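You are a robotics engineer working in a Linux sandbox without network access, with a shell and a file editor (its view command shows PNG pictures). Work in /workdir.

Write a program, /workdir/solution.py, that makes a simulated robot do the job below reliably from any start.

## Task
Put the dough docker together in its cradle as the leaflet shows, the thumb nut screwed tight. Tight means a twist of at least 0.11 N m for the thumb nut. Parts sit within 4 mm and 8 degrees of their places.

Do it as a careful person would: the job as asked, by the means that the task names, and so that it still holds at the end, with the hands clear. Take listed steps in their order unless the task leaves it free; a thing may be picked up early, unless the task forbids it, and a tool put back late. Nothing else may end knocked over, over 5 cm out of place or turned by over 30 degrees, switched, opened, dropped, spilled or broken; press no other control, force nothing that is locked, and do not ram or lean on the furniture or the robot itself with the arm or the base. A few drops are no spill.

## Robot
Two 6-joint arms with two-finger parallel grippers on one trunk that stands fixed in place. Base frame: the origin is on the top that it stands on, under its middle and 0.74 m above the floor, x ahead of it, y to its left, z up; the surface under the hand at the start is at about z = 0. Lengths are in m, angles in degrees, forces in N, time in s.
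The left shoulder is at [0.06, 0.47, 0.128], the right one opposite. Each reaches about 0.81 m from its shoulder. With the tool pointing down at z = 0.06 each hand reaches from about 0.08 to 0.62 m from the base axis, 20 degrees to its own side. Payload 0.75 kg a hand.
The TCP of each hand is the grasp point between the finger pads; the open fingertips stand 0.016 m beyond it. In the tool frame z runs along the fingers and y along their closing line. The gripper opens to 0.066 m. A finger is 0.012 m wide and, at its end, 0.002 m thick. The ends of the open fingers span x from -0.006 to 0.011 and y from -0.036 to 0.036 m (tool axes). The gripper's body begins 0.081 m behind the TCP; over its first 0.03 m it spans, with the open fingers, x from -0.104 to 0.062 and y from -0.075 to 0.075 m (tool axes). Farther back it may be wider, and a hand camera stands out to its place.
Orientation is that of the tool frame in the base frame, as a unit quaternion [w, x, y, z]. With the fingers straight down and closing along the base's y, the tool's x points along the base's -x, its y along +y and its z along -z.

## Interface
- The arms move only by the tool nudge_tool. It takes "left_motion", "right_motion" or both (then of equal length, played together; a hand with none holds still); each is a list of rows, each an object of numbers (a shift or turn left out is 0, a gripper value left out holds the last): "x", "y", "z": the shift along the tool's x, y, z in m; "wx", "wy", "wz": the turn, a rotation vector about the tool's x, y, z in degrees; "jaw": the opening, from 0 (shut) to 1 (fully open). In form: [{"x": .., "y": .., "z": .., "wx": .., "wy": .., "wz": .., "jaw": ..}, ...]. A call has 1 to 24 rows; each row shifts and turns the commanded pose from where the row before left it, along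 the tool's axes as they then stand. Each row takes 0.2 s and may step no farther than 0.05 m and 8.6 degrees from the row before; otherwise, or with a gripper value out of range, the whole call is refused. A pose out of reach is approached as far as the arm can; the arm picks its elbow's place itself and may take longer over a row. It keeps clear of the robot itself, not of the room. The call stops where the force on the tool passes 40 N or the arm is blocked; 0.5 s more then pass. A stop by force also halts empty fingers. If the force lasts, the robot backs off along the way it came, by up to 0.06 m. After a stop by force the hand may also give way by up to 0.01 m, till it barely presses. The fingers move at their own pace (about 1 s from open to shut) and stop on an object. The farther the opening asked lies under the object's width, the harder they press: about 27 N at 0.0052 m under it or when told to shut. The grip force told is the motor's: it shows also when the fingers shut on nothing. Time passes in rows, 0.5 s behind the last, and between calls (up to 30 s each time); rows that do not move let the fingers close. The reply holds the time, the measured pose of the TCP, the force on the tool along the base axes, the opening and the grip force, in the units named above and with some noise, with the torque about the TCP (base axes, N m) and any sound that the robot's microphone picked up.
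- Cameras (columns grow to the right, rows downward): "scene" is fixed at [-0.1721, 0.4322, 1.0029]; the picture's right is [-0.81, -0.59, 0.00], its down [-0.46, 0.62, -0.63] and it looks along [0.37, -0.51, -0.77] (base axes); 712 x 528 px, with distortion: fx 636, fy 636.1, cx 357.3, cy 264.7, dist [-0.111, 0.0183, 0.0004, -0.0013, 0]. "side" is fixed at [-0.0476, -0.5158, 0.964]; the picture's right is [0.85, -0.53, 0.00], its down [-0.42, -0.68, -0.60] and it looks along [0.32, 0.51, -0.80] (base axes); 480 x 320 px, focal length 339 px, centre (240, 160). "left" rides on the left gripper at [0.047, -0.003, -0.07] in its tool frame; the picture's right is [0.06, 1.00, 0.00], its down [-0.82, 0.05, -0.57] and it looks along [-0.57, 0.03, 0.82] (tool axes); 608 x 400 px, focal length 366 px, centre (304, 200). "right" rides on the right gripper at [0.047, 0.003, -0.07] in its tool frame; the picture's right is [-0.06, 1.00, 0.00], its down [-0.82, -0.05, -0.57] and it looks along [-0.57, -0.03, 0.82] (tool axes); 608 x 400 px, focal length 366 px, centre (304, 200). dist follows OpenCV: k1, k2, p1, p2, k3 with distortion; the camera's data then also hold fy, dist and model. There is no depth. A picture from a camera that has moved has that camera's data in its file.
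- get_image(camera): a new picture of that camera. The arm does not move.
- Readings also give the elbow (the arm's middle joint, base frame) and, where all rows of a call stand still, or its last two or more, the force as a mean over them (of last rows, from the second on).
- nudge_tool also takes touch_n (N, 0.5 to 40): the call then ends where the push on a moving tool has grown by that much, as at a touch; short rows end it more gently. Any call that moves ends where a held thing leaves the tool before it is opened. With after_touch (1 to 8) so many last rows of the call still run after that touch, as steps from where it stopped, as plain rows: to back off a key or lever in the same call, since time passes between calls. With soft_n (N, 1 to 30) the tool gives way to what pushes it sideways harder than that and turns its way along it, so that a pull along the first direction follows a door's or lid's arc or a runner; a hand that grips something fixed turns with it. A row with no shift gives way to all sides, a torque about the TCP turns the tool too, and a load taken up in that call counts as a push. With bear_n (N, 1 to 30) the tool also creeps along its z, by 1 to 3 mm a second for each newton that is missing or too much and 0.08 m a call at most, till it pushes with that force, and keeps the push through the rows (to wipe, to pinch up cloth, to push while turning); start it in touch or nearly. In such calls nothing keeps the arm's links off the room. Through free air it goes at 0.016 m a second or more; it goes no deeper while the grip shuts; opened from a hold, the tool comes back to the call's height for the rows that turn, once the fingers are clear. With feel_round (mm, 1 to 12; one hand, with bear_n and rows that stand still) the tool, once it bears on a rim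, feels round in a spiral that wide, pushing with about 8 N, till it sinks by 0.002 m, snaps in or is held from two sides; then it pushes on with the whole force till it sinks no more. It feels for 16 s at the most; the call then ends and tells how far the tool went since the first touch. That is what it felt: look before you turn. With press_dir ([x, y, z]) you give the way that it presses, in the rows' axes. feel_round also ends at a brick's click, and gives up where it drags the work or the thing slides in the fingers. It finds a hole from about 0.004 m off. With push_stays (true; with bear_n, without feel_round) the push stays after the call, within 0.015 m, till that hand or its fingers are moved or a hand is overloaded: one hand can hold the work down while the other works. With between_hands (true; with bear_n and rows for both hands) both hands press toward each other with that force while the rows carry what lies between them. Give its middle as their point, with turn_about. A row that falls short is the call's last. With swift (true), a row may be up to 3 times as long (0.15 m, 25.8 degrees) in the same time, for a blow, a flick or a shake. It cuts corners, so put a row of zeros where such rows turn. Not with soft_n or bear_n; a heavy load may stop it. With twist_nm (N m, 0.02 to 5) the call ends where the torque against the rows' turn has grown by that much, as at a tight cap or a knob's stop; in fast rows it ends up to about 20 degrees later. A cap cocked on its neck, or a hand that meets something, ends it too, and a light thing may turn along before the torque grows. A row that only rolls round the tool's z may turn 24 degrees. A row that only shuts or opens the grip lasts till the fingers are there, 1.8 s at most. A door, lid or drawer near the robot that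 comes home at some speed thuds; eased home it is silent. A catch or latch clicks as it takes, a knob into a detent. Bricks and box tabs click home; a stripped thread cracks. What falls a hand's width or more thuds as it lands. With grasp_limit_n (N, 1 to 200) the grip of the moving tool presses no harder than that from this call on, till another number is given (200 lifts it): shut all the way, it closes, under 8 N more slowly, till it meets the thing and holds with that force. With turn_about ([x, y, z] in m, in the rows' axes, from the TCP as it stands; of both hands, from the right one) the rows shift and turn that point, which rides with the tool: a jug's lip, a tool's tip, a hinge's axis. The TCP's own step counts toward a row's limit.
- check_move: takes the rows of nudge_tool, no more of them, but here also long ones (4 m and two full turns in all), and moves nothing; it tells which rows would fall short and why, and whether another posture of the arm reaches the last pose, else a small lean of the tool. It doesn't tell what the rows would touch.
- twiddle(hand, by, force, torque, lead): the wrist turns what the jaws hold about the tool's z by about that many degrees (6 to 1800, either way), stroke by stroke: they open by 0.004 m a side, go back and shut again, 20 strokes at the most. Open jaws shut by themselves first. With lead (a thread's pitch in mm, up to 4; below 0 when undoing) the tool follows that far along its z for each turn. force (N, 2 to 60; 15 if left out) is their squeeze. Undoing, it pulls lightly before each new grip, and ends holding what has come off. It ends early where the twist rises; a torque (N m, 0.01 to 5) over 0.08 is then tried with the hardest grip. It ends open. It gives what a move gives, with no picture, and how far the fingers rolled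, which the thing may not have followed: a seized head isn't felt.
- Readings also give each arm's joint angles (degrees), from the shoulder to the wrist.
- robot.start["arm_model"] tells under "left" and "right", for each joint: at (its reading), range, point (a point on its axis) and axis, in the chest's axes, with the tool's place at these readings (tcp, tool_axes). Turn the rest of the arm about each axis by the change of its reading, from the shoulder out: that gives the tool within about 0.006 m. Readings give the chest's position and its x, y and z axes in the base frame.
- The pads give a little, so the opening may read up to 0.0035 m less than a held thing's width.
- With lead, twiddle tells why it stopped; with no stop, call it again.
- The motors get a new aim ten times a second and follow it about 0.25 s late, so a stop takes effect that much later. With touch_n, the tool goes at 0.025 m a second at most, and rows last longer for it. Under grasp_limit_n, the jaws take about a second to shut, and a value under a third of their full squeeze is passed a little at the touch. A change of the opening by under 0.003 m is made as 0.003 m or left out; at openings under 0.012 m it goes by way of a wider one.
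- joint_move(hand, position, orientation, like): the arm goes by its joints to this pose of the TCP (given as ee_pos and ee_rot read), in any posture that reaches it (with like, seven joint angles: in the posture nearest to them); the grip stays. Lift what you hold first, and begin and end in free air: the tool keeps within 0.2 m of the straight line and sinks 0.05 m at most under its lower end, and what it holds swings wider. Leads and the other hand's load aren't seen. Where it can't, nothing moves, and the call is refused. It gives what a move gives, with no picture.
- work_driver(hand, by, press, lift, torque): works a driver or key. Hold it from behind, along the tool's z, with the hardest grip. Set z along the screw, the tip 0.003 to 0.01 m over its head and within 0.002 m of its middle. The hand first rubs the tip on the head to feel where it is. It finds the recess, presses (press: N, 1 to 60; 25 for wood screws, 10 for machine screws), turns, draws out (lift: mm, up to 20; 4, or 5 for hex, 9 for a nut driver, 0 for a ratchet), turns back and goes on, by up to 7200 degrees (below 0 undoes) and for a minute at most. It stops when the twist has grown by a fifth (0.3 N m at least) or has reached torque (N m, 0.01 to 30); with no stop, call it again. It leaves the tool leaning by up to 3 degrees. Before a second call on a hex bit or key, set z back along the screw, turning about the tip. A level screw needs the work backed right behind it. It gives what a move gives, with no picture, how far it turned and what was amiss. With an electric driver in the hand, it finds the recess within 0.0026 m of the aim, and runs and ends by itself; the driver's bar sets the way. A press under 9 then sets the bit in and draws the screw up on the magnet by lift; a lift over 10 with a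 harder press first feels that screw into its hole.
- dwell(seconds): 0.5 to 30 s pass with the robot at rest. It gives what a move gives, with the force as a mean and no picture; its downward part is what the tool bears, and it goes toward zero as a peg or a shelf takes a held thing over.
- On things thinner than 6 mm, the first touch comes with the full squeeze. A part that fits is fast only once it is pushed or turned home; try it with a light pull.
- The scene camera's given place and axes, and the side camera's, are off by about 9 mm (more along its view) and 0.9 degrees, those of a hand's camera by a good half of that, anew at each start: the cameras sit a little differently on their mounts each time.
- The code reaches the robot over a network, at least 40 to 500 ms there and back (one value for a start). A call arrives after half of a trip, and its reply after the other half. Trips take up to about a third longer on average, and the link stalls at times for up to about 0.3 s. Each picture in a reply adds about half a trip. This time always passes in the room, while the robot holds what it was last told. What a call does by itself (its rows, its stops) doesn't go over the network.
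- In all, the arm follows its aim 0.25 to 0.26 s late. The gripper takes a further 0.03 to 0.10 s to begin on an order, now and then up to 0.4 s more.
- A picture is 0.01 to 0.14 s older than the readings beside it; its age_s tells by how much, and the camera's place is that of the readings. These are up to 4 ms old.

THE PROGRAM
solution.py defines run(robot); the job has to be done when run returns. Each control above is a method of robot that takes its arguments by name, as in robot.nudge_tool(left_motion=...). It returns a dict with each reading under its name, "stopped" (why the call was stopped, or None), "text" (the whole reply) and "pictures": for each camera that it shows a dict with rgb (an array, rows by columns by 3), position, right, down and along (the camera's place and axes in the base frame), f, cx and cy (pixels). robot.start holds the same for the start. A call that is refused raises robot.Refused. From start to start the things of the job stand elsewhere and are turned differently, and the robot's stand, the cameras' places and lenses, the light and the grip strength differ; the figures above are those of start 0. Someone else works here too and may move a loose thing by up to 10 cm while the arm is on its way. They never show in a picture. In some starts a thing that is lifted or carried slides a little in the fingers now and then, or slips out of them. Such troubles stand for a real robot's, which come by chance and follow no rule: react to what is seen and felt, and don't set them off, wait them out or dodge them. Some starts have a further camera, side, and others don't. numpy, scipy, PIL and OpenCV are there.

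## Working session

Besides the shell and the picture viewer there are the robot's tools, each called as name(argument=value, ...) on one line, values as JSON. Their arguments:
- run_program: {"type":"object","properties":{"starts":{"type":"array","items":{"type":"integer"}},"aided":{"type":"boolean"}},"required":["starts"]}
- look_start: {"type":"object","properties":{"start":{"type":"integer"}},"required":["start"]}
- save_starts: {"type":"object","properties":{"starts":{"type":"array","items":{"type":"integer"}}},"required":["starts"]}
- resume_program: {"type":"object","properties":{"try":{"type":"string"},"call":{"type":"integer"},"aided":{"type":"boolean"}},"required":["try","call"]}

Start 0 reads:
t: 0.0
left_ee_pos: [0.3964, 0.4684, 0.289]
left_ee_rot: [-0.009, 0.0, 1.0, 0.001]
left_wrist_force: [0.3, 0.2, -0.1]
left_wrist_torque: [0.01, -0.02, -0.01]
left_grip_width: 0.066
left_gripper_force: 0.1
left_joint angles: [0.3, -2.6, 0.0, 81.3, -0.1, 102.3, 0.2]
left_elbow: [0.1058, 0.4699, 0.4302]
right_ee_pos: [0.351, -0.41, 0.2961]
right_ee_rot: [-0.009, 0.0, 1.0, -0.003]
right_wrist_force: [-0.5, 0.1, 0.1]
right_wrist_torque: [0.01, -0.03, -0.01]
right_grip_width: 0.066
right_gripper_force: 0.1
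right_joint angles: [11.7, -9.9, 0.0, 88.0, -0.1, 103.0, 11.6]
right_elbow: [0.067, -0.4689, 0.4341]
chest position: [0.0001, 0.0001, 0.1282]
chest axes: [[1.0, 0.0004, 0.0], [-0.0004, 1.0, 0.0], [0.0, 0.0, 1.0]]
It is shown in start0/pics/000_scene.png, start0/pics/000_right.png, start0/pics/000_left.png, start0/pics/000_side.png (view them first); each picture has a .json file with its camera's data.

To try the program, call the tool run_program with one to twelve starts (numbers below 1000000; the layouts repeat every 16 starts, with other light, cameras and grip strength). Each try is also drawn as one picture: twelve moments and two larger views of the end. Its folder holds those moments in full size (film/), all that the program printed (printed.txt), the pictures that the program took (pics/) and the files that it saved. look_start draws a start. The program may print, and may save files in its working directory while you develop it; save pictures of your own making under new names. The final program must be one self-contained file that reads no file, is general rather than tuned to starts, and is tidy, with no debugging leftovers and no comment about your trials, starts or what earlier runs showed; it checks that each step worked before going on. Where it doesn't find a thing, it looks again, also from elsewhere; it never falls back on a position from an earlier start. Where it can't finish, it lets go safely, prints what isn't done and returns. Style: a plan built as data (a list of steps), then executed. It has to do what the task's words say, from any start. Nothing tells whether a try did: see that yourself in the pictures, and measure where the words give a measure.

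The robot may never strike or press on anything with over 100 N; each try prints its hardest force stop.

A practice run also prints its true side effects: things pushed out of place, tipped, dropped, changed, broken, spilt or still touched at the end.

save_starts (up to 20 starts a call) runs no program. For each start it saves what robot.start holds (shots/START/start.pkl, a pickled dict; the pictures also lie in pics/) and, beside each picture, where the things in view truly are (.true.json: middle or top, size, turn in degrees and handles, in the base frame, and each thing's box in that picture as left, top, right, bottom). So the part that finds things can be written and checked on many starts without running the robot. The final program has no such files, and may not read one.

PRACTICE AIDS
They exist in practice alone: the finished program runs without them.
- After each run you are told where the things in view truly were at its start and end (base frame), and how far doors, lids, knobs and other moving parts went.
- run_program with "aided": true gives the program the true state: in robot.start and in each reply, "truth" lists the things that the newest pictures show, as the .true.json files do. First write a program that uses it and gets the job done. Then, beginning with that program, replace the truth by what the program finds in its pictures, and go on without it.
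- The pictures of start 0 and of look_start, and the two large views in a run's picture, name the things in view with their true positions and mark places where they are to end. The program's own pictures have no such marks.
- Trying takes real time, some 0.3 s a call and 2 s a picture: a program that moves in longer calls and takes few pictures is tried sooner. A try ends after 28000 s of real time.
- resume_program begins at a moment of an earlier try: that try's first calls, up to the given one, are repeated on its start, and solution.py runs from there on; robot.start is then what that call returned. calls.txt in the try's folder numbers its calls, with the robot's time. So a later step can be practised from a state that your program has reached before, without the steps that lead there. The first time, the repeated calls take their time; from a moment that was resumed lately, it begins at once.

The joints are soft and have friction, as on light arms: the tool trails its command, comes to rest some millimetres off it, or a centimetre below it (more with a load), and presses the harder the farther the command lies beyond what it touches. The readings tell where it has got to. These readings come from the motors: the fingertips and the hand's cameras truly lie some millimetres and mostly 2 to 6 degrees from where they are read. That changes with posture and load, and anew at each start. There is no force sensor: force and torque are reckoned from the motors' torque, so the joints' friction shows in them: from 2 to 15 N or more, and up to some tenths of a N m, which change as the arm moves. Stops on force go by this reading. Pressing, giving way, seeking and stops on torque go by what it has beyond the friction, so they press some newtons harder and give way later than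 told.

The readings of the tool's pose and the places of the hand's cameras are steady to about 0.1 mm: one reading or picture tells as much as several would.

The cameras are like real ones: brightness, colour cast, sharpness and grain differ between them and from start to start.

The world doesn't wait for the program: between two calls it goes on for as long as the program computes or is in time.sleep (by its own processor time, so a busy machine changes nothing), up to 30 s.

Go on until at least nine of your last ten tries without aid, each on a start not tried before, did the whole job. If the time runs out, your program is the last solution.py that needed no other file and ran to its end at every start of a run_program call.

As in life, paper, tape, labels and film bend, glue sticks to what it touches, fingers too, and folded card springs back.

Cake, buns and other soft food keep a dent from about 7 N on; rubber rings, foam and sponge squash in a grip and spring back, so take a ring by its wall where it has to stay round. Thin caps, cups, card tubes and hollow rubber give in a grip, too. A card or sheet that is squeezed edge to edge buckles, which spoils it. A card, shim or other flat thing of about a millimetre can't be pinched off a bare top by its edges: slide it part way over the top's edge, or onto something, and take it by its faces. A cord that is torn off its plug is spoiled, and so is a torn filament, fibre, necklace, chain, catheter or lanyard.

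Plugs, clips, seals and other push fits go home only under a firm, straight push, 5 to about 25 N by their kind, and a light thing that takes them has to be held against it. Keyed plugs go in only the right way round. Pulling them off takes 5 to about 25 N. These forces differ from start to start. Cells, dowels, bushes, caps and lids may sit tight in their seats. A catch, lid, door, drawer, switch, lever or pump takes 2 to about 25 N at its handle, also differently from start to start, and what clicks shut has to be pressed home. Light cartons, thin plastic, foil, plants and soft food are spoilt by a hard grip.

```bash
cd /workdir; ls -laR . | head -50; for f in start0/pics/*.json; do echo $f; cat $f; echo; done; nproc; free -g; python3 -V; pip list 2>/dev/null
```

```text
.:
total 16
drwxr-xr-x  4 agent agent 4096 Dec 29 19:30 .
drwxr-xr-x 22 root  root  4096 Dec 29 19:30 ..
drwxr-xr-x  2 agent agent 4096 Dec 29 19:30 pics
drwxr-xr-x  3 agent agent 4096 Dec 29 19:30 start0

./pics:
total 8
drwxr-xr-x 2 agent agent 4096 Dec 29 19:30 .
drwxr-xr-x 4 agent agent 4096 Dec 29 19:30 ..

./start0:
total 12
drwxr-xr-x 3 agent agent 4096 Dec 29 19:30 .
drwxr-xr-x 4 agent agent 4096 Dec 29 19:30 ..
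drwxr-xr-x 2 agent agent 4096 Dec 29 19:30 pics

./start0/pics:
total 1476
drwxr-xr-x 2 agent agent   4096 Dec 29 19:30 .
drwxr-xr-x 3 agent agent   4096 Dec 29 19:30 ..
-rw-r--r-- 1 agent agent    197 Jan  1  1970 000_left.json
-rw-r--r-- 1 agent agent 317285 Jan  1  1970 000_left.png
-rw-r--r-- 1 agent agent    200 Jan  1  1970 000_right.json
-rw-r--r-- 1 agent agent 345006 Jan  1  1970 000_right.png
-rw-r--r-- 1 agent agent    277 Jan  1  1970 000_scene.json
-rw-r--r-- 1 agent agent 538129 Jan  1  1970 000_scene.png
-rw-r--r-- 1 agent agent    198 Jan  1  1970 000_side.json
-rw-r--r-- 1 agent agent 275057 Jan  1  1970 000_side.png
start0/pics/000_left.json
{"position": [0.3495, 0.466, 0.3611], "right": [-0.0593, 0.9982, 0.0032], "down": [0.8281, 0.0474, 0.5587], "along": [0.5576, 0.0359, -0.8294], "f": 366.1, "cx": 304.0, "cy": 200.0, "age_s": 0.046}
start0/pics/000_right.json
{"position": [0.3052, -0.4077, 0.3677], "right": [0.0591, 0.9982, -0.0064], "down": [0.828, -0.0455, 0.5589], "along": [0.5576, -0.0384, -0.8293], "f": 366.1, "cx": 304.0, "cy": 200.0, "age_s": 0.044}
start0/pics/000_scene.json
{"position": [-0.1721, 0.4322, 1.0029], "right": [-0.8071, -0.5904, 0.0], "down": [-0.4565, 0.624, -0.6343], "along": [0.3745, -0.5119, -0.7731], "f": 636.0, "cx": 357.3, "cy": 264.7, "fy": 636.1, "dist": [-0.111, 0.0183, 0.0004, -0.0013, 0], "model": "radial", "age_s": 0.048}
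start0/pics/000_side.json
{"position": [-0.0476, -0.5158, 0.964], "right": [0.8502, -0.5265, 0.0], "down": [-0.421, -0.6798, -0.6005], "along": [0.3162, 0.5105, -0.7997], "f": 338.9, "cx": 240.0, "cy": 160.0, "age_s": 0.044}
2
               total        used        free      shared  buff/cache   available
Mem:               3           0           3           0           0           3
Swap:              0           0           0
Python 3.13.15
```

View /workdir/start0/pics/000_scene.png

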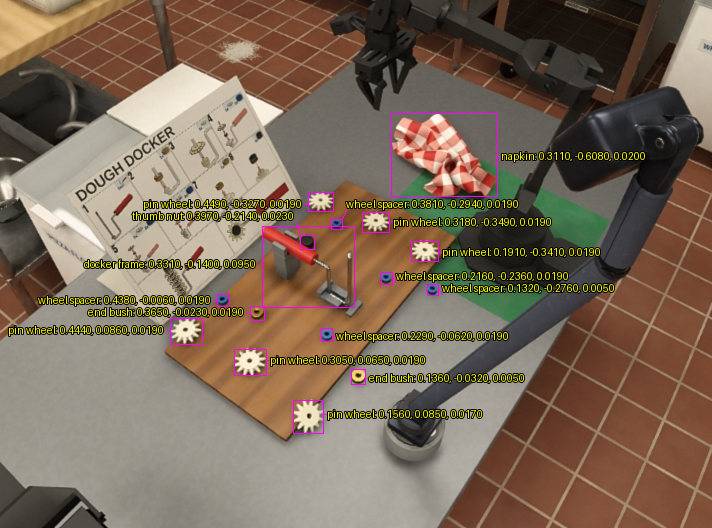

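View /workdir/start0/pics/000_right.png

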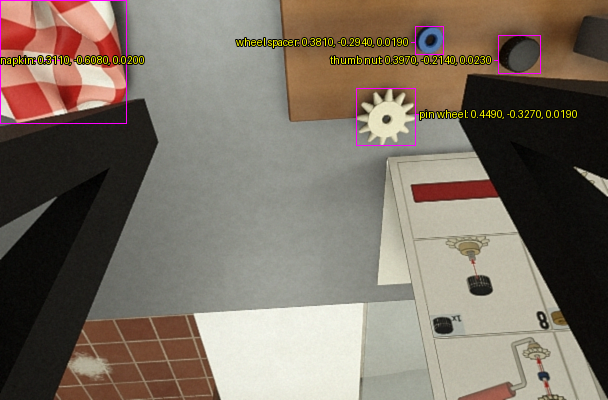

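View /workdir/start0/pics/000_left.png

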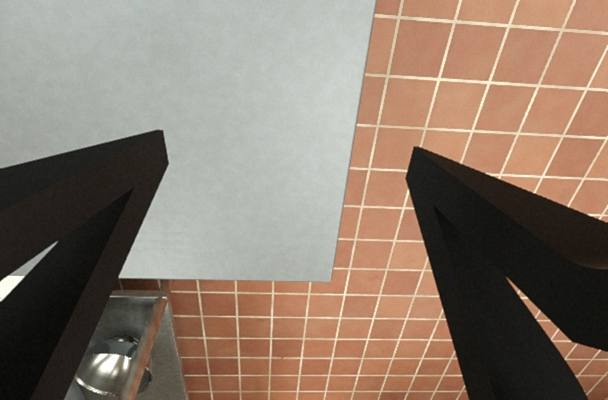

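View /workdir/start0/pics/000_side.png

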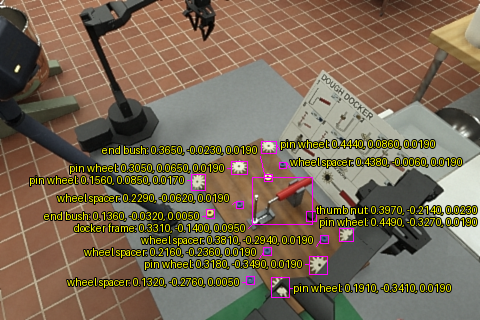

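save_starts(starts=[0,1,2,3,4,5,6,7,8,9,10,11,12,13,14,15])

```text
shots/0: start.pkl, pics/000_scene.true.json, pics/000_right.true.json, pics/000_left.true.json, pics/000_side.true.json
shots/1: start.pkl, pics/000_scene.true.json, pics/000_right.true.json, pics/000_left.true.json, pics/000_side.true.json
shots/2: start.pkl, pics/000_scene.true.json, pics/000_right.true.json, pics/000_left.true.json, pics/000_side.true.json
shots/3: start.pkl, pics/000_scene.true.json, pics/000_right.true.json, pics/000_left.true.json, pics/000_side.true.json
shots/4: start.pkl, pics/000_scene.true.json, pics/000_right.true.json, pics/000_left.true.json, pics/000_side.true.json
shots/5: start.pkl, pics/000_scene.true.json, pics/000_right.true.json, pics/000_left.true.json, pics/000_side.true.json
shots/6: start.pkl, pics/000_scene.true.json, pics/000_right.true.json, pics/000_left.true.json, pics/000_side.true.json
shots/7: start.pkl, pics/000_scene.true.json, pics/000_right.true.json, pics/000_left.true.json, pics/000_side.true.json
shots/8: start.pkl, pics/000_scene.true.json, pics/000_right.true.json, pics/000_left.true.json, pics/000_side.true.json
shots/9: start.pkl, pics/000_scene.true.json, pics/000_right.true.json, pics/000_left.true.json, pics/000_side.true.json
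shots/10: start.pkl, pics/000_scene.true.json, pics/000_right.true.json, pics/000_left.true.json, pics/000_side.true.json
shots/11: start.pkl, pics/000_scene.true.json, pics/000_right.true.json, pics/000_left.true.json, pics/000_side.true.json
shots/12: start.pkl, pics/000_scene.true.json, pics/000_right.true.json, pics/000_left.true.json, pics/000_side.true.json
shots/13: start.pkl, pics/000_scene.true.json, pics/000_right.true.json, pics/000_left.true.json, pics/000_side.true.json
shots/14: start.pkl, pics/000_scene.true.json, pics/000_right.true.json, pics/000_left.true.json, pics/000_side.true.json
shots/15: start.pkl, pics/000_scene.true.json, pics/000_right.true.json, pics/000_left.true.json, pics/000_side.true.json
```

```bash
cd /workdir; ls shots/0 shots/0/pics; cat shots/0/pics/000_scene.true.json; echo; python3 -c "
import pickle,numpy as np
s=pickle.load(open('shots/0/start.pkl','rb'))
for k,v in s.items():
    if k=='pictures':
        for c,p in v.items(): print(c,{a:(b.shape if a=='rgb' else b) for a,b in p.items()})
    else: print(k,v)
"; python3 -c "import cv2,scipy,numpy,PIL;print(cv2.__version__,scipy.__version__,numpy.__version__,PIL.__version__)"; python3 -c "import matplotlib"
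```

```text
shots/0:
pics
start.pkl

shots/0/pics:
000_left.json
000_left.png
000_left.true.json
000_right.json
000_right.png
000_right.true.json
000_scene.json
000_scene.png
000_scene.true.json
000_side.json
000_side.png
000_side.true.json
{"time_s": 0.0, "things": [{"name": "end bush", "centre": [0.136, -0.032, 0.005], "size": [0.025, 0.024, 0.01], "yaw": 54.0, "tilt": 180, "foot_top_z": [0.0, 0.01], "box": [351, 369, 365, 384]}, {"name": "pin wheel", "centre": [0.156, 0.085, 0.017], "size": [0.056, 0.056, 0.01], "yaw": 90.0, "tilt": 35, "foot_top_z": [-0.003, 0.037], "box": [293, 400, 323, 433]}, {"name": "wheel spacer", "centre": [0.132, -0.276, 0.005], "size": [0.021, 0.02, 0.01], "yaw": -88.0, "tilt": 0, "foot_top_z": [0.0, 0.01], "box": [427, 284, 438, 295]}, {"name": "pin wheel", "centre": [0.305, 0.065, 0.019], "size": [0.056, 0.056, 0.01], "yaw": -69.0, "tilt": 0, "foot_top_z": [0.014, 0.024], "box": [234, 349, 266, 375]}, {"name": "wheel spacer", "centre": [0.229, -0.062, 0.019], "size": [0.021, 0.02, 0.01], "yaw": -172.0, "tilt": 0, "foot_top_z": [0.014, 0.024], "box": [321, 328, 332, 341]}, {"name": "pin wheel", "centre": [0.444, 0.086, 0.019], "size": [0.056, 0.056, 0.01], "yaw": -80.0, "tilt": 0, "foot_top_z": [0.014, 0.024], "box": [170, 318, 202, 344]}, {"name": "wheel spacer", "centre": [0.216, -0.236, 0.019], "size": [0.021, 0.02, 0.01], "yaw": -42.0, "tilt": 0, "foot_top_z": [0.014, 0.024], "box": [381, 272, 392, 284]}, {"name": "pin wheel", "centre": [0.191, -0.341, 0.019], "size": [0.056, 0.056, 0.01], "yaw": -128.0, "tilt": 0, "foot_top_z": [0.014, 0.024], "box": [411, 241, 438, 261]}, {"name": "wheel spacer", "centre": [0.381, -0.294, 0.019], "size": [0.021, 0.02, 0.01], "yaw": -92.0, "tilt": 0, "foot_top_z": [0.014, 0.024], "box": [331, 219, 342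, 229]}, {"name": "pin wheel", "centre": [0.318, -0.349, 0.019], "size": [0.056, 0.056, 0.01], "yaw": -60.0, "tilt": 0, "foot_top_z": [0.014, 0.024], "box": [362, 212, 389, 232]}, {"name": "wheel spacer", "centre": [0.438, -0.006, 0.019], "size": [0.021, 0.02, 0.01], "yaw": -124.0, "tilt": 0, "foot_top_z": [0.014, 0.024], "box": [217, 294, 229, 306]}, {"name": "pin wheel", "centre": [0.449, -0.327, 0.019], "size": [0.056, 0.056, 0.01], "yaw": 86.0, "tilt": 0, "foot_top_z": [0.014, 0.024], "box": [308, 192, 333, 211]}, {"name": "end bush", "centre": [0.365, -0.023, 0.019], "size": [0.025, 0.024, 0.01], "yaw": 29.0, "tilt": 0, "foot_top_z": [0.014, 0.024], "box": [250, 306, 264, 320]}, {"name": "thumb nut", "centre": [0.397, -0.214, 0.023], "size": [0.028, 0.028, 0.017], "yaw": -86.0, "tilt": 0, "foot_top_z": [0.014, 0.031], "box": [300, 235, 314, 249]}, {"name": "docker frame", "centre": [0.331, -0.14, 0.095], "size": [0.026, 0.209, 0.162], "yaw": -90.0, "tilt": 0, "foot_top_z": [0.014, 0.176], "box": [262, 226, 354, 307]}, {"name": "napkin", "centre": [0.311, -0.608, 0.02], "corners": [[0.172, -0.622, 0.023], [0.398, -0.751, 0.0], [0.446, -0.6, 0.0], [0.262, -0.507, 0.005]], "top_z": 0.058, "own_corners": [[0.301, -0.514, 0.0], [0.172, -0.622, 0.023], [0.398, -0.751, 0.0], [0.419, -0.629, 0.005]], "lies_open": 0.4, "box": [391, 113, 497, 196]}]}
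stopped None
text t: 0.0
left_ee_pos: [0.3964, 0.4684, 0.289]
left_ee_rot: [-0.009, 0.0, 1.0, 0.001]
left_wrist_force: [0.3, 0.2, -0.1]
left_wrist_torque: [0.01, -0.02, -0.01]
left_grip_width: 0.066
left_gripper_force: 0.1
left_joint angles: [0.3, -2.6, 0.0, 81.3, -0.1, 102.3, 0.2]
left_elbow: [0.1058, 0.4699, 0.4302]
right_ee_pos: [0.351, -0.41, 0.2961]
right_ee_rot: [-0.009, 0.0, 1.0, -0.003]
right_wrist_force: [-0.5, 0.1, 0.1]
right_wrist_torque: [0.01, -0.03, -0.01]
right_grip_width: 0.066
right_gripper_force: 0.1
right_joint angles: [11.7, -9.9, 0.0, 88.0, -0.1, 103.0, 11.6]
right_elbow: [0.067, -0.4689, 0.4341]
chest position: [0.0001, 0.0001, 0.1282]
chest axes: [[1.0, 0.0004, 0.0], [-0.0004, 1.0, 0.0], [0.0, 0.0, 1.0]]
t 0.0
left_ee_pos [0.3964, 0.4684, 0.289]
left_ee_rot [-0.009, 0.0, 1.0, 0.001]
left_wrist_force [0.3, 0.2, -0.1]
left_wrist_torque [0.01, -0.02, -0.01]
left_grip_width 0.066
left_gripper_force 0.1
left_joint angles [0.3, -2.6, 0.0, 81.3, -0.1, 102.3, 0.2]
left_elbow [0.1058, 0.4699, 0.4302]
right_ee_pos [0.351, -0.41, 0.2961]
right_ee_rot [-0.009, 0.0, 1.0, -0.003]
right_wrist_force [-0.5, 0.1, 0.1]
right_wrist_torque [0.01, -0.03, -0.01]
right_grip_width 0.066
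right_gripper_force 0.1
right_joint angles [11.7, -9.9, 0.0, 88.0, -0.1, 103.0, 11.6]
right_elbow [0.067, -0.4689, 0.4341]
chest position [0.0001, 0.0001, 0.1282]
chest axes [[1.0, 0.0004, 0.0], [-0.0004, 1.0, 0.0], [0.0, 0.0, 1.0]]
scene {'position': array([-0.1721,  0.4322,  1.0029]), 'right': array([-0.8071, -0.5904,  0.    ]), 'down': array([-0.4565,  0.624 , -0.6343]), 'along': array([ 0.3745, -0.5119, -0.7731]), 'f': 636.0, 'cx': 357.3, 'cy': 264.7, 'fy': 636.1, 'dist': array([-0.111 ,  0.0183,  0.0004, -0.0013,  0.    ]), 'model': 'radial', 'age_s': 0.048, 'rgb': (528, 712, 3)}
right {'position': array([ 0.3052, -0.4077,  0.3677]), 'right': array([ 0.0591,  0.9982, -0.0064]), 'down': array([ 0.828 , -0.0455,  0.5589]), 'along': array([ 0.5576, -0.0384, -0.8293]), 'f': 366.1, 'cx': 304.0, 'cy': 200.0, 'age_s': 0.044, 'rgb': (400, 608, 3)}
left {'position': array([0.3495, 0.466 , 0.3611]), 'right': array([-0.0593,  0.9982,  0.0032]), 'down': array([0.8281, 0.0474, 0.5587]), 'along': array([ 0.5576,  0.0359, -0.8294]), 'f': 366.1, 'cx': 304.0, 'cy': 200.0, 'age_s': 0.046, 'rgb': (400, 608, 3)}
side {'position': array([-0.0476, -0.5158,  0.964 ]), 'right': array([ 0.8502, -0.5265,  0.    ]), 'down': array([-0.421 , -0.6798, -0.6005]), 'along': array([ 0.3162,  0.5105, -0.7997]), 'f': 338.9, 'cx': 240.0, 'cy': 160.0, 'age_s': 0.044, 'rgb': (320, 480, 3)}
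arm_model {'left': {'at': [0.32, -2.57, 0.0, 81.34, -0.07, 102.3, 0.23], 'range': [[-175.0, 175.0], [-104.0, 70.0], [0.0, 0.0], [2.0, 178.0], [-175.0, 175.0], [-105.0, 126.0], [-175.0, 175.0]], 'point': [[0.06, 0.47, -0.048], [0.06, 0.47, 0.0], [0.06, 0.47, 0.0], [0.106, 0.4697, 0.3024], [0.3022, 0.4686, 0.3414], [0.4003, 0.4681, 0.3609], [0.3983, 0.4682, 0.2561]], 'axis': [[0.0, 0.0, -1.0], [0.0056, 1.0, 0.0], [0.0, 0.0, 0.0], [0.0056, 1.0, 0.0], [-0.9808, 0.0055, -0.1949], [0.0054, 1.0, 0.0012], [0.0185, -0.0013, 0.9998]], 'slides': [False, False, False, False, False, False, False], 'tcp': [0.3966, 0.4683, 0.1612], 'tool_axes': [[-0.9998, 0.0006, 0.0178], [0.0007, 1.0, 0.0013], [-0.0178, 0.0013, -0.9998]]}, 'right': {'at': [11.69, -9.87, 0.0, 87.97, -0.13, 103.02, 11.61], 'range': [[-175.0, 175.0], [-104.0, 70.0], [0.0, 0.0], [2.0, 178.0], [-175.0, 175.0], [-105.0, 126.0], [-175.0, 175.0]], 'point': [[0.06, -0.47, -0.048], [0.06, -0.47, 0.0], [0.06, -0.47, 0.0], [0.0671, -0.4685, 0.3058], [0.2587, -0.4289, 0.3471], [0.3546, -0.4091, 0.3677], [0.3526, -0.4097, 0.263]], 'axis': [[0.0, 0.0, 1.0], [-0.2026, 0.9793, 0.0], [0.0, 0.0, 0.0], [-0.2026, 0.9793, 0.0], [0.9582, 0.1982, 0.2063], [-0.2021, 0.9794, -0.0022], [-0.0186, -0.0061, -0.9998]], 'slides': [False, False, False, False, False, False, False], 'tcp': [0.3509, -0.4103, 0.168], 'tool_axes': [[-0.9998, -0.0001, 0.0178], [-0.0002, 1.0, -0.0061], [-0.0178, -0.0061, -0.9998]]}}
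4.12.0 1.16.1 2.3.5 12.3.0Traceback (most recent call last):
  File "<string>", line 1, in <module>
    import matplotlib
ModuleNotFoundError: No module named 'matplotlib'
```

View /workdir/shots/0/pics/000_scene.png

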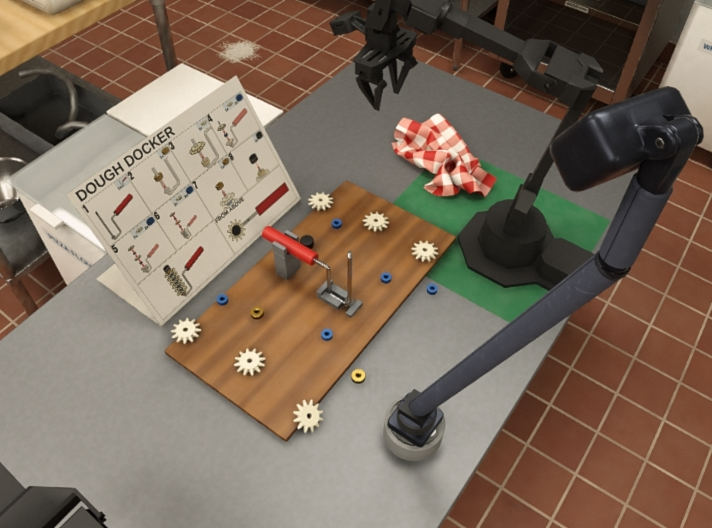

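```bash
cd /workdir; mkdir -p v; python3 -c "
from PIL import Image
for g in range(4):
    im=Image.new('RGB',(712*2,528*2))
    for i in range(4):
        im.paste(Image.open(f'shots/{g*4+i}/pics/000_scene.png'),((i%2)*712,(i//2)*528))
    im.save(f'v/sc{g}.png')
"
python3 -c "
import json,pickle,collections
for s in range(16):
    th={}
    t=json.load(open(f'shots/{s}/pics/000_scene.true.json'))['things']
    st=pickle.load(open(f'shots/{s}/start.pkl','rb'))
    print(s,collections.Counter(x['name'] for x in t), st['left_ee_pos'],st['right_ee_pos'],st['chest position'],st['chest axes'][0])
    for x in t:
        if x['name']=='docker frame': print('   ',x)
"

```

```text
0 Counter({'pin wheel': 6, 'wheel spacer': 5, 'end bush': 2, 'thumb nut': 1, 'docker frame': 1, 'napkin': 1}) [0.3964, 0.4684, 0.289] [0.351, -0.41, 0.2961] [0.0001, 0.0001, 0.1282] [1.0, 0.0004, 0.0]
    {'name': 'docker frame', 'centre': [0.331, -0.14, 0.095], 'size': [0.026, 0.209, 0.162], 'yaw': -90.0, 'tilt': 0, 'foot_top_z': [0.014, 0.176], 'box': [262, 226, 354, 307]}
1 Counter({'pin wheel': 6, 'wheel spacer': 5, 'end bush': 2, 'thumb nut': 1, 'docker frame': 1, 'docker board': 1}) [0.2737, 0.0947, 0.2942] [0.2593, -0.1279, 0.3229] [-0.0, 0.0001, 0.1281] [1.0, 0.0, 0.0]
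    {'name': 'docker frame', 'centre': [0.381, -0.04, 0.095], 'size': [0.026, 0.209, 0.162], 'yaw': -90.0, 'tilt': 0, 'foot_top_z': [0.014, 0.176], 'box': [328, 283, 343, 413]}
2 Counter({'pin wheel': 6, 'wheel spacer': 5, 'end bush': 2, 'thumb nut': 1, 'docker frame': 1, 'docker board': 1}) [0.2848, 0.0516, 0.2942] [0.3036, -0.1817, 0.295] [-0.0001, 0.0001, 0.1278] [1.0, 0.0004, 0.0]
    {'name': 'docker frame', 'centre': [0.381, -0.09, 0.095], 'size': [0.026, 0.209, 0.162], 'yaw': -90.0, 'tilt': 0, 'foot_top_z': [0.014, 0.176], 'box': [332, 158, 357, 283]}
3 Counter({'pin wheel': 6, 'wheel spacer': 5, 'end bush': 2, 'thumb nut': 1, 'docker frame': 1, 'napkin': 1}) [0.3004, 0.4713, 0.3329] [0.2575, -0.3658, 0.3378] [-0.0001, -0.0001, 0.1279] [1.0, 0.0, 0.0]
    {'name': 'docker frame', 'centre': [0.331, -0.14, 0.095], 'size': [0.026, 0.209, 0.162], 'yaw': -90.0, 'tilt': 0, 'foot_top_z': [0.014, 0.176], 'box': [336, 146, 356, 257]}
4 Counter({'pin wheel': 6, 'wheel spacer': 5, 'end bush': 2, 'thumb nut': 1, 'docker frame': 1, 'docker board': 1}) [0.2802, 0.0719, 0.2938] [0.2955, -0.1946, 0.2958] [-0.0001, -0.0002, 0.1281] [1.0, 0.0004, 0.0]
    {'name': 'docker frame', 'centre': [0.381, -0.04, 0.095], 'size': [0.026, 0.209, 0.162], 'yaw': -90.0, 'tilt': 0, 'foot_top_z': [0.014, 0.176], 'box': [333, 265, 374, 368]}
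5 Counter({'pin wheel': 6, 'wheel spacer': 5, 'end bush': 2, 'thumb nut': 1, 'docker frame': 1, 'docker board': 1}) [0.2742, 0.0928, 0.2942] [0.2569, -0.131, 0.2943] [0.0, 0.0002, 0.128] [1.0, 0.0004, 0.0]
    {'name': 'docker frame', 'centre': [0.381, -0.04, 0.095], 'size': [0.026, 0.209, 0.162], 'yaw': -90.0, 'tilt': 0, 'foot_top_z': [0.014, 0.176], 'box': [308, 266, 399, 374]}
6 Counter({'pin wheel': 6, 'wheel spacer': 5, 'end bush': 2, 'thumb nut': 1, 'docker frame': 1, 'docker board': 1}) [0.2761, 0.0856, 0.2945] [0.3047, -0.1797, 0.2948] [-0.0001, 0.0001, 0.1281] [1.0, 0.0004, 0.0]
    {'name': 'docker frame', 'centre': [0.381, -0.04, 0.095], 'size': [0.026, 0.209, 0.162], 'yaw': -90.0, 'tilt': 0, 'foot_top_z': [0.014, 0.176], 'box': [335, 137, 370, 244]}
7 Counter({'pin wheel': 6, 'wheel spacer': 5, 'end bush': 2, 'thumb nut': 1, 'docker frame': 1, 'docker board': 1}) [0.2774, 0.0812, 0.2942] [0.2989, -0.188, 0.295] [0.0001, -0.0, 0.128] [1.0, 0.0004, 0.0]
    {'name': 'docker frame', 'centre': [0.381, -0.04, 0.095], 'size': [0.026, 0.209, 0.162], 'yaw': -90.0, 'tilt': 0, 'foot_top_z': [0.014, 0.176], 'box': [303, 236, 347, 361]}
8 Counter({'pin wheel': 6, 'wheel spacer': 5, 'end bush': 2, 'thumb nut': 1, 'docker frame': 1, 'docker board': 1}) [0.3967, 0.4698, 0.2887] [0.298, -0.1907, 0.2952] [-0.0001, -0.0002, 0.128] [1.0, 0.0, 0.0]
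    {'name': 'docker frame', 'centre': [0.381, -0.04, 0.095], 'size': [0.026, 0.209, 0.162], 'yaw': -90.0, 'tilt': 0, 'foot_top_z': [0.014, 0.176], 'box': [380, 212, 435, 317]}
9 Counter({'pin wheel': 6, 'wheel spacer': 5, 'end bush': 2, 'thumb nut': 1, 'docker frame': 1, 'docker board': 1}) [0.3965, 0.4693, 0.2889] [0.3235, -0.2653, 0.2959] [-0.0, 0.0002, 0.128] [1.0, 0.0, 0.0]
    {'name': 'docker frame', 'centre': [0.381, -0.14, 0.095], 'size': [0.026, 0.209, 0.162], 'yaw': -90.0, 'tilt': 0, 'foot_top_z': [0.014, 0.176], 'box': [417, 178, 460, 284]}
10 Counter({'pin wheel': 6, 'wheel spacer': 5, 'end bush': 2, 'thumb nut': 1, 'docker frame': 1, 'docker board': 1}) [0.2771, 0.0845, 0.2941] [0.2569, -0.131, 0.2949] [-0.0001, -0.0002, 0.128] [1.0, 0.0, 0.0]
    {'name': 'docker frame', 'centre': [0.381, -0.04, 0.095], 'size': [0.026, 0.209, 0.162], 'yaw': -90.0, 'tilt': 0, 'foot_top_z': [0.014, 0.176], 'box': [338, 259, 376, 395]}
11 Counter({'pin wheel': 6, 'wheel spacer': 5, 'end bush': 2, 'thumb nut': 1, 'docker frame': 1, 'docker board': 1}) [0.2642, 0.1182, 0.2948] [0.2619, -0.1213, 0.2947] [0.0001, -0.0001, 0.1279] [1.0, 0.0004, 0.0]
    {'name': 'docker frame', 'centre': [0.381, 0.01, 0.095], 'size': [0.026, 0.209, 0.162], 'yaw': -90.0, 'tilt': 0, 'foot_top_z': [0.014, 0.176], 'box': [374, 204, 468, 307]}
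12 Counter({'pin wheel': 6, 'wheel spacer': 5, 'end bush': 2, 'thumb nut': 1, 'docker frame': 1, 'docker board': 1}) [0.2848, 0.0523, 0.2938] [0.2808, -0.2153, 0.2958] [-0.0002, 0.0001, 0.1281] [1.0, 0.0004, 0.0]
    {'name': 'docker frame', 'centre': [0.381, -0.14, 0.095], 'size': [0.026, 0.209, 0.162], 'yaw': -90.0, 'tilt': 0, 'foot_top_z': [0.014, 0.176], 'box': [384, 211, 453, 291]}
13 Counter({'pin wheel': 6, 'wheel spacer': 5, 'end bush': 2, 'thumb nut': 1, 'docker frame': 1, 'docker board': 1}) [0.3085, 0.1735, 0.2954] [0.2776, -0.0776, 0.2942] [0.0001, -0.0001, 0.1281] [1.0, 0.0004, 0.0]
    {'name': 'docker frame', 'centre': [0.381, -0.04, 0.095], 'size': [0.026, 0.209, 0.162], 'yaw': -90.0, 'tilt': 0, 'foot_top_z': [0.014, 0.176], 'box': [338, 173, 383, 286]}
14 Counter({'pin wheel': 6, 'wheel spacer': 5, 'end bush': 2, 'thumb nut': 1, 'docker frame': 1, 'docker board': 1}) [0.3002, 0.4694, 0.324] [0.3066, -0.1756, 0.3211] [-0.0002, -0.0, 0.128] [1.0, 0.0004, 0.0]
    {'name': 'docker frame', 'centre': [0.381, -0.09, 0.095], 'size': [0.026, 0.209, 0.162], 'yaw': -90.0, 'tilt': 0, 'foot_top_z': [0.014, 0.176], 'box': [256, 178, 357, 266]}
15 Counter({'pin wheel': 6, 'wheel spacer': 5, 'end bush': 2, 'thumb nut': 1, 'docker frame': 1, 'docker board': 1}) [0.268, 0.108, 0.2948] [0.2719, -0.0951, 0.294] [0.0001, 0.0, 0.1281] [1.0, 0.0004, 0.0]
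    {'name': 'docker frame', 'centre': [0.381, -0.04, 0.095], 'size': [0.026, 0.209, 0.162], 'yaw': -90.0, 'tilt': 0, 'foot_top_z': [0.014, 0.176], 'box': [307, 258, 359, 357]}
```

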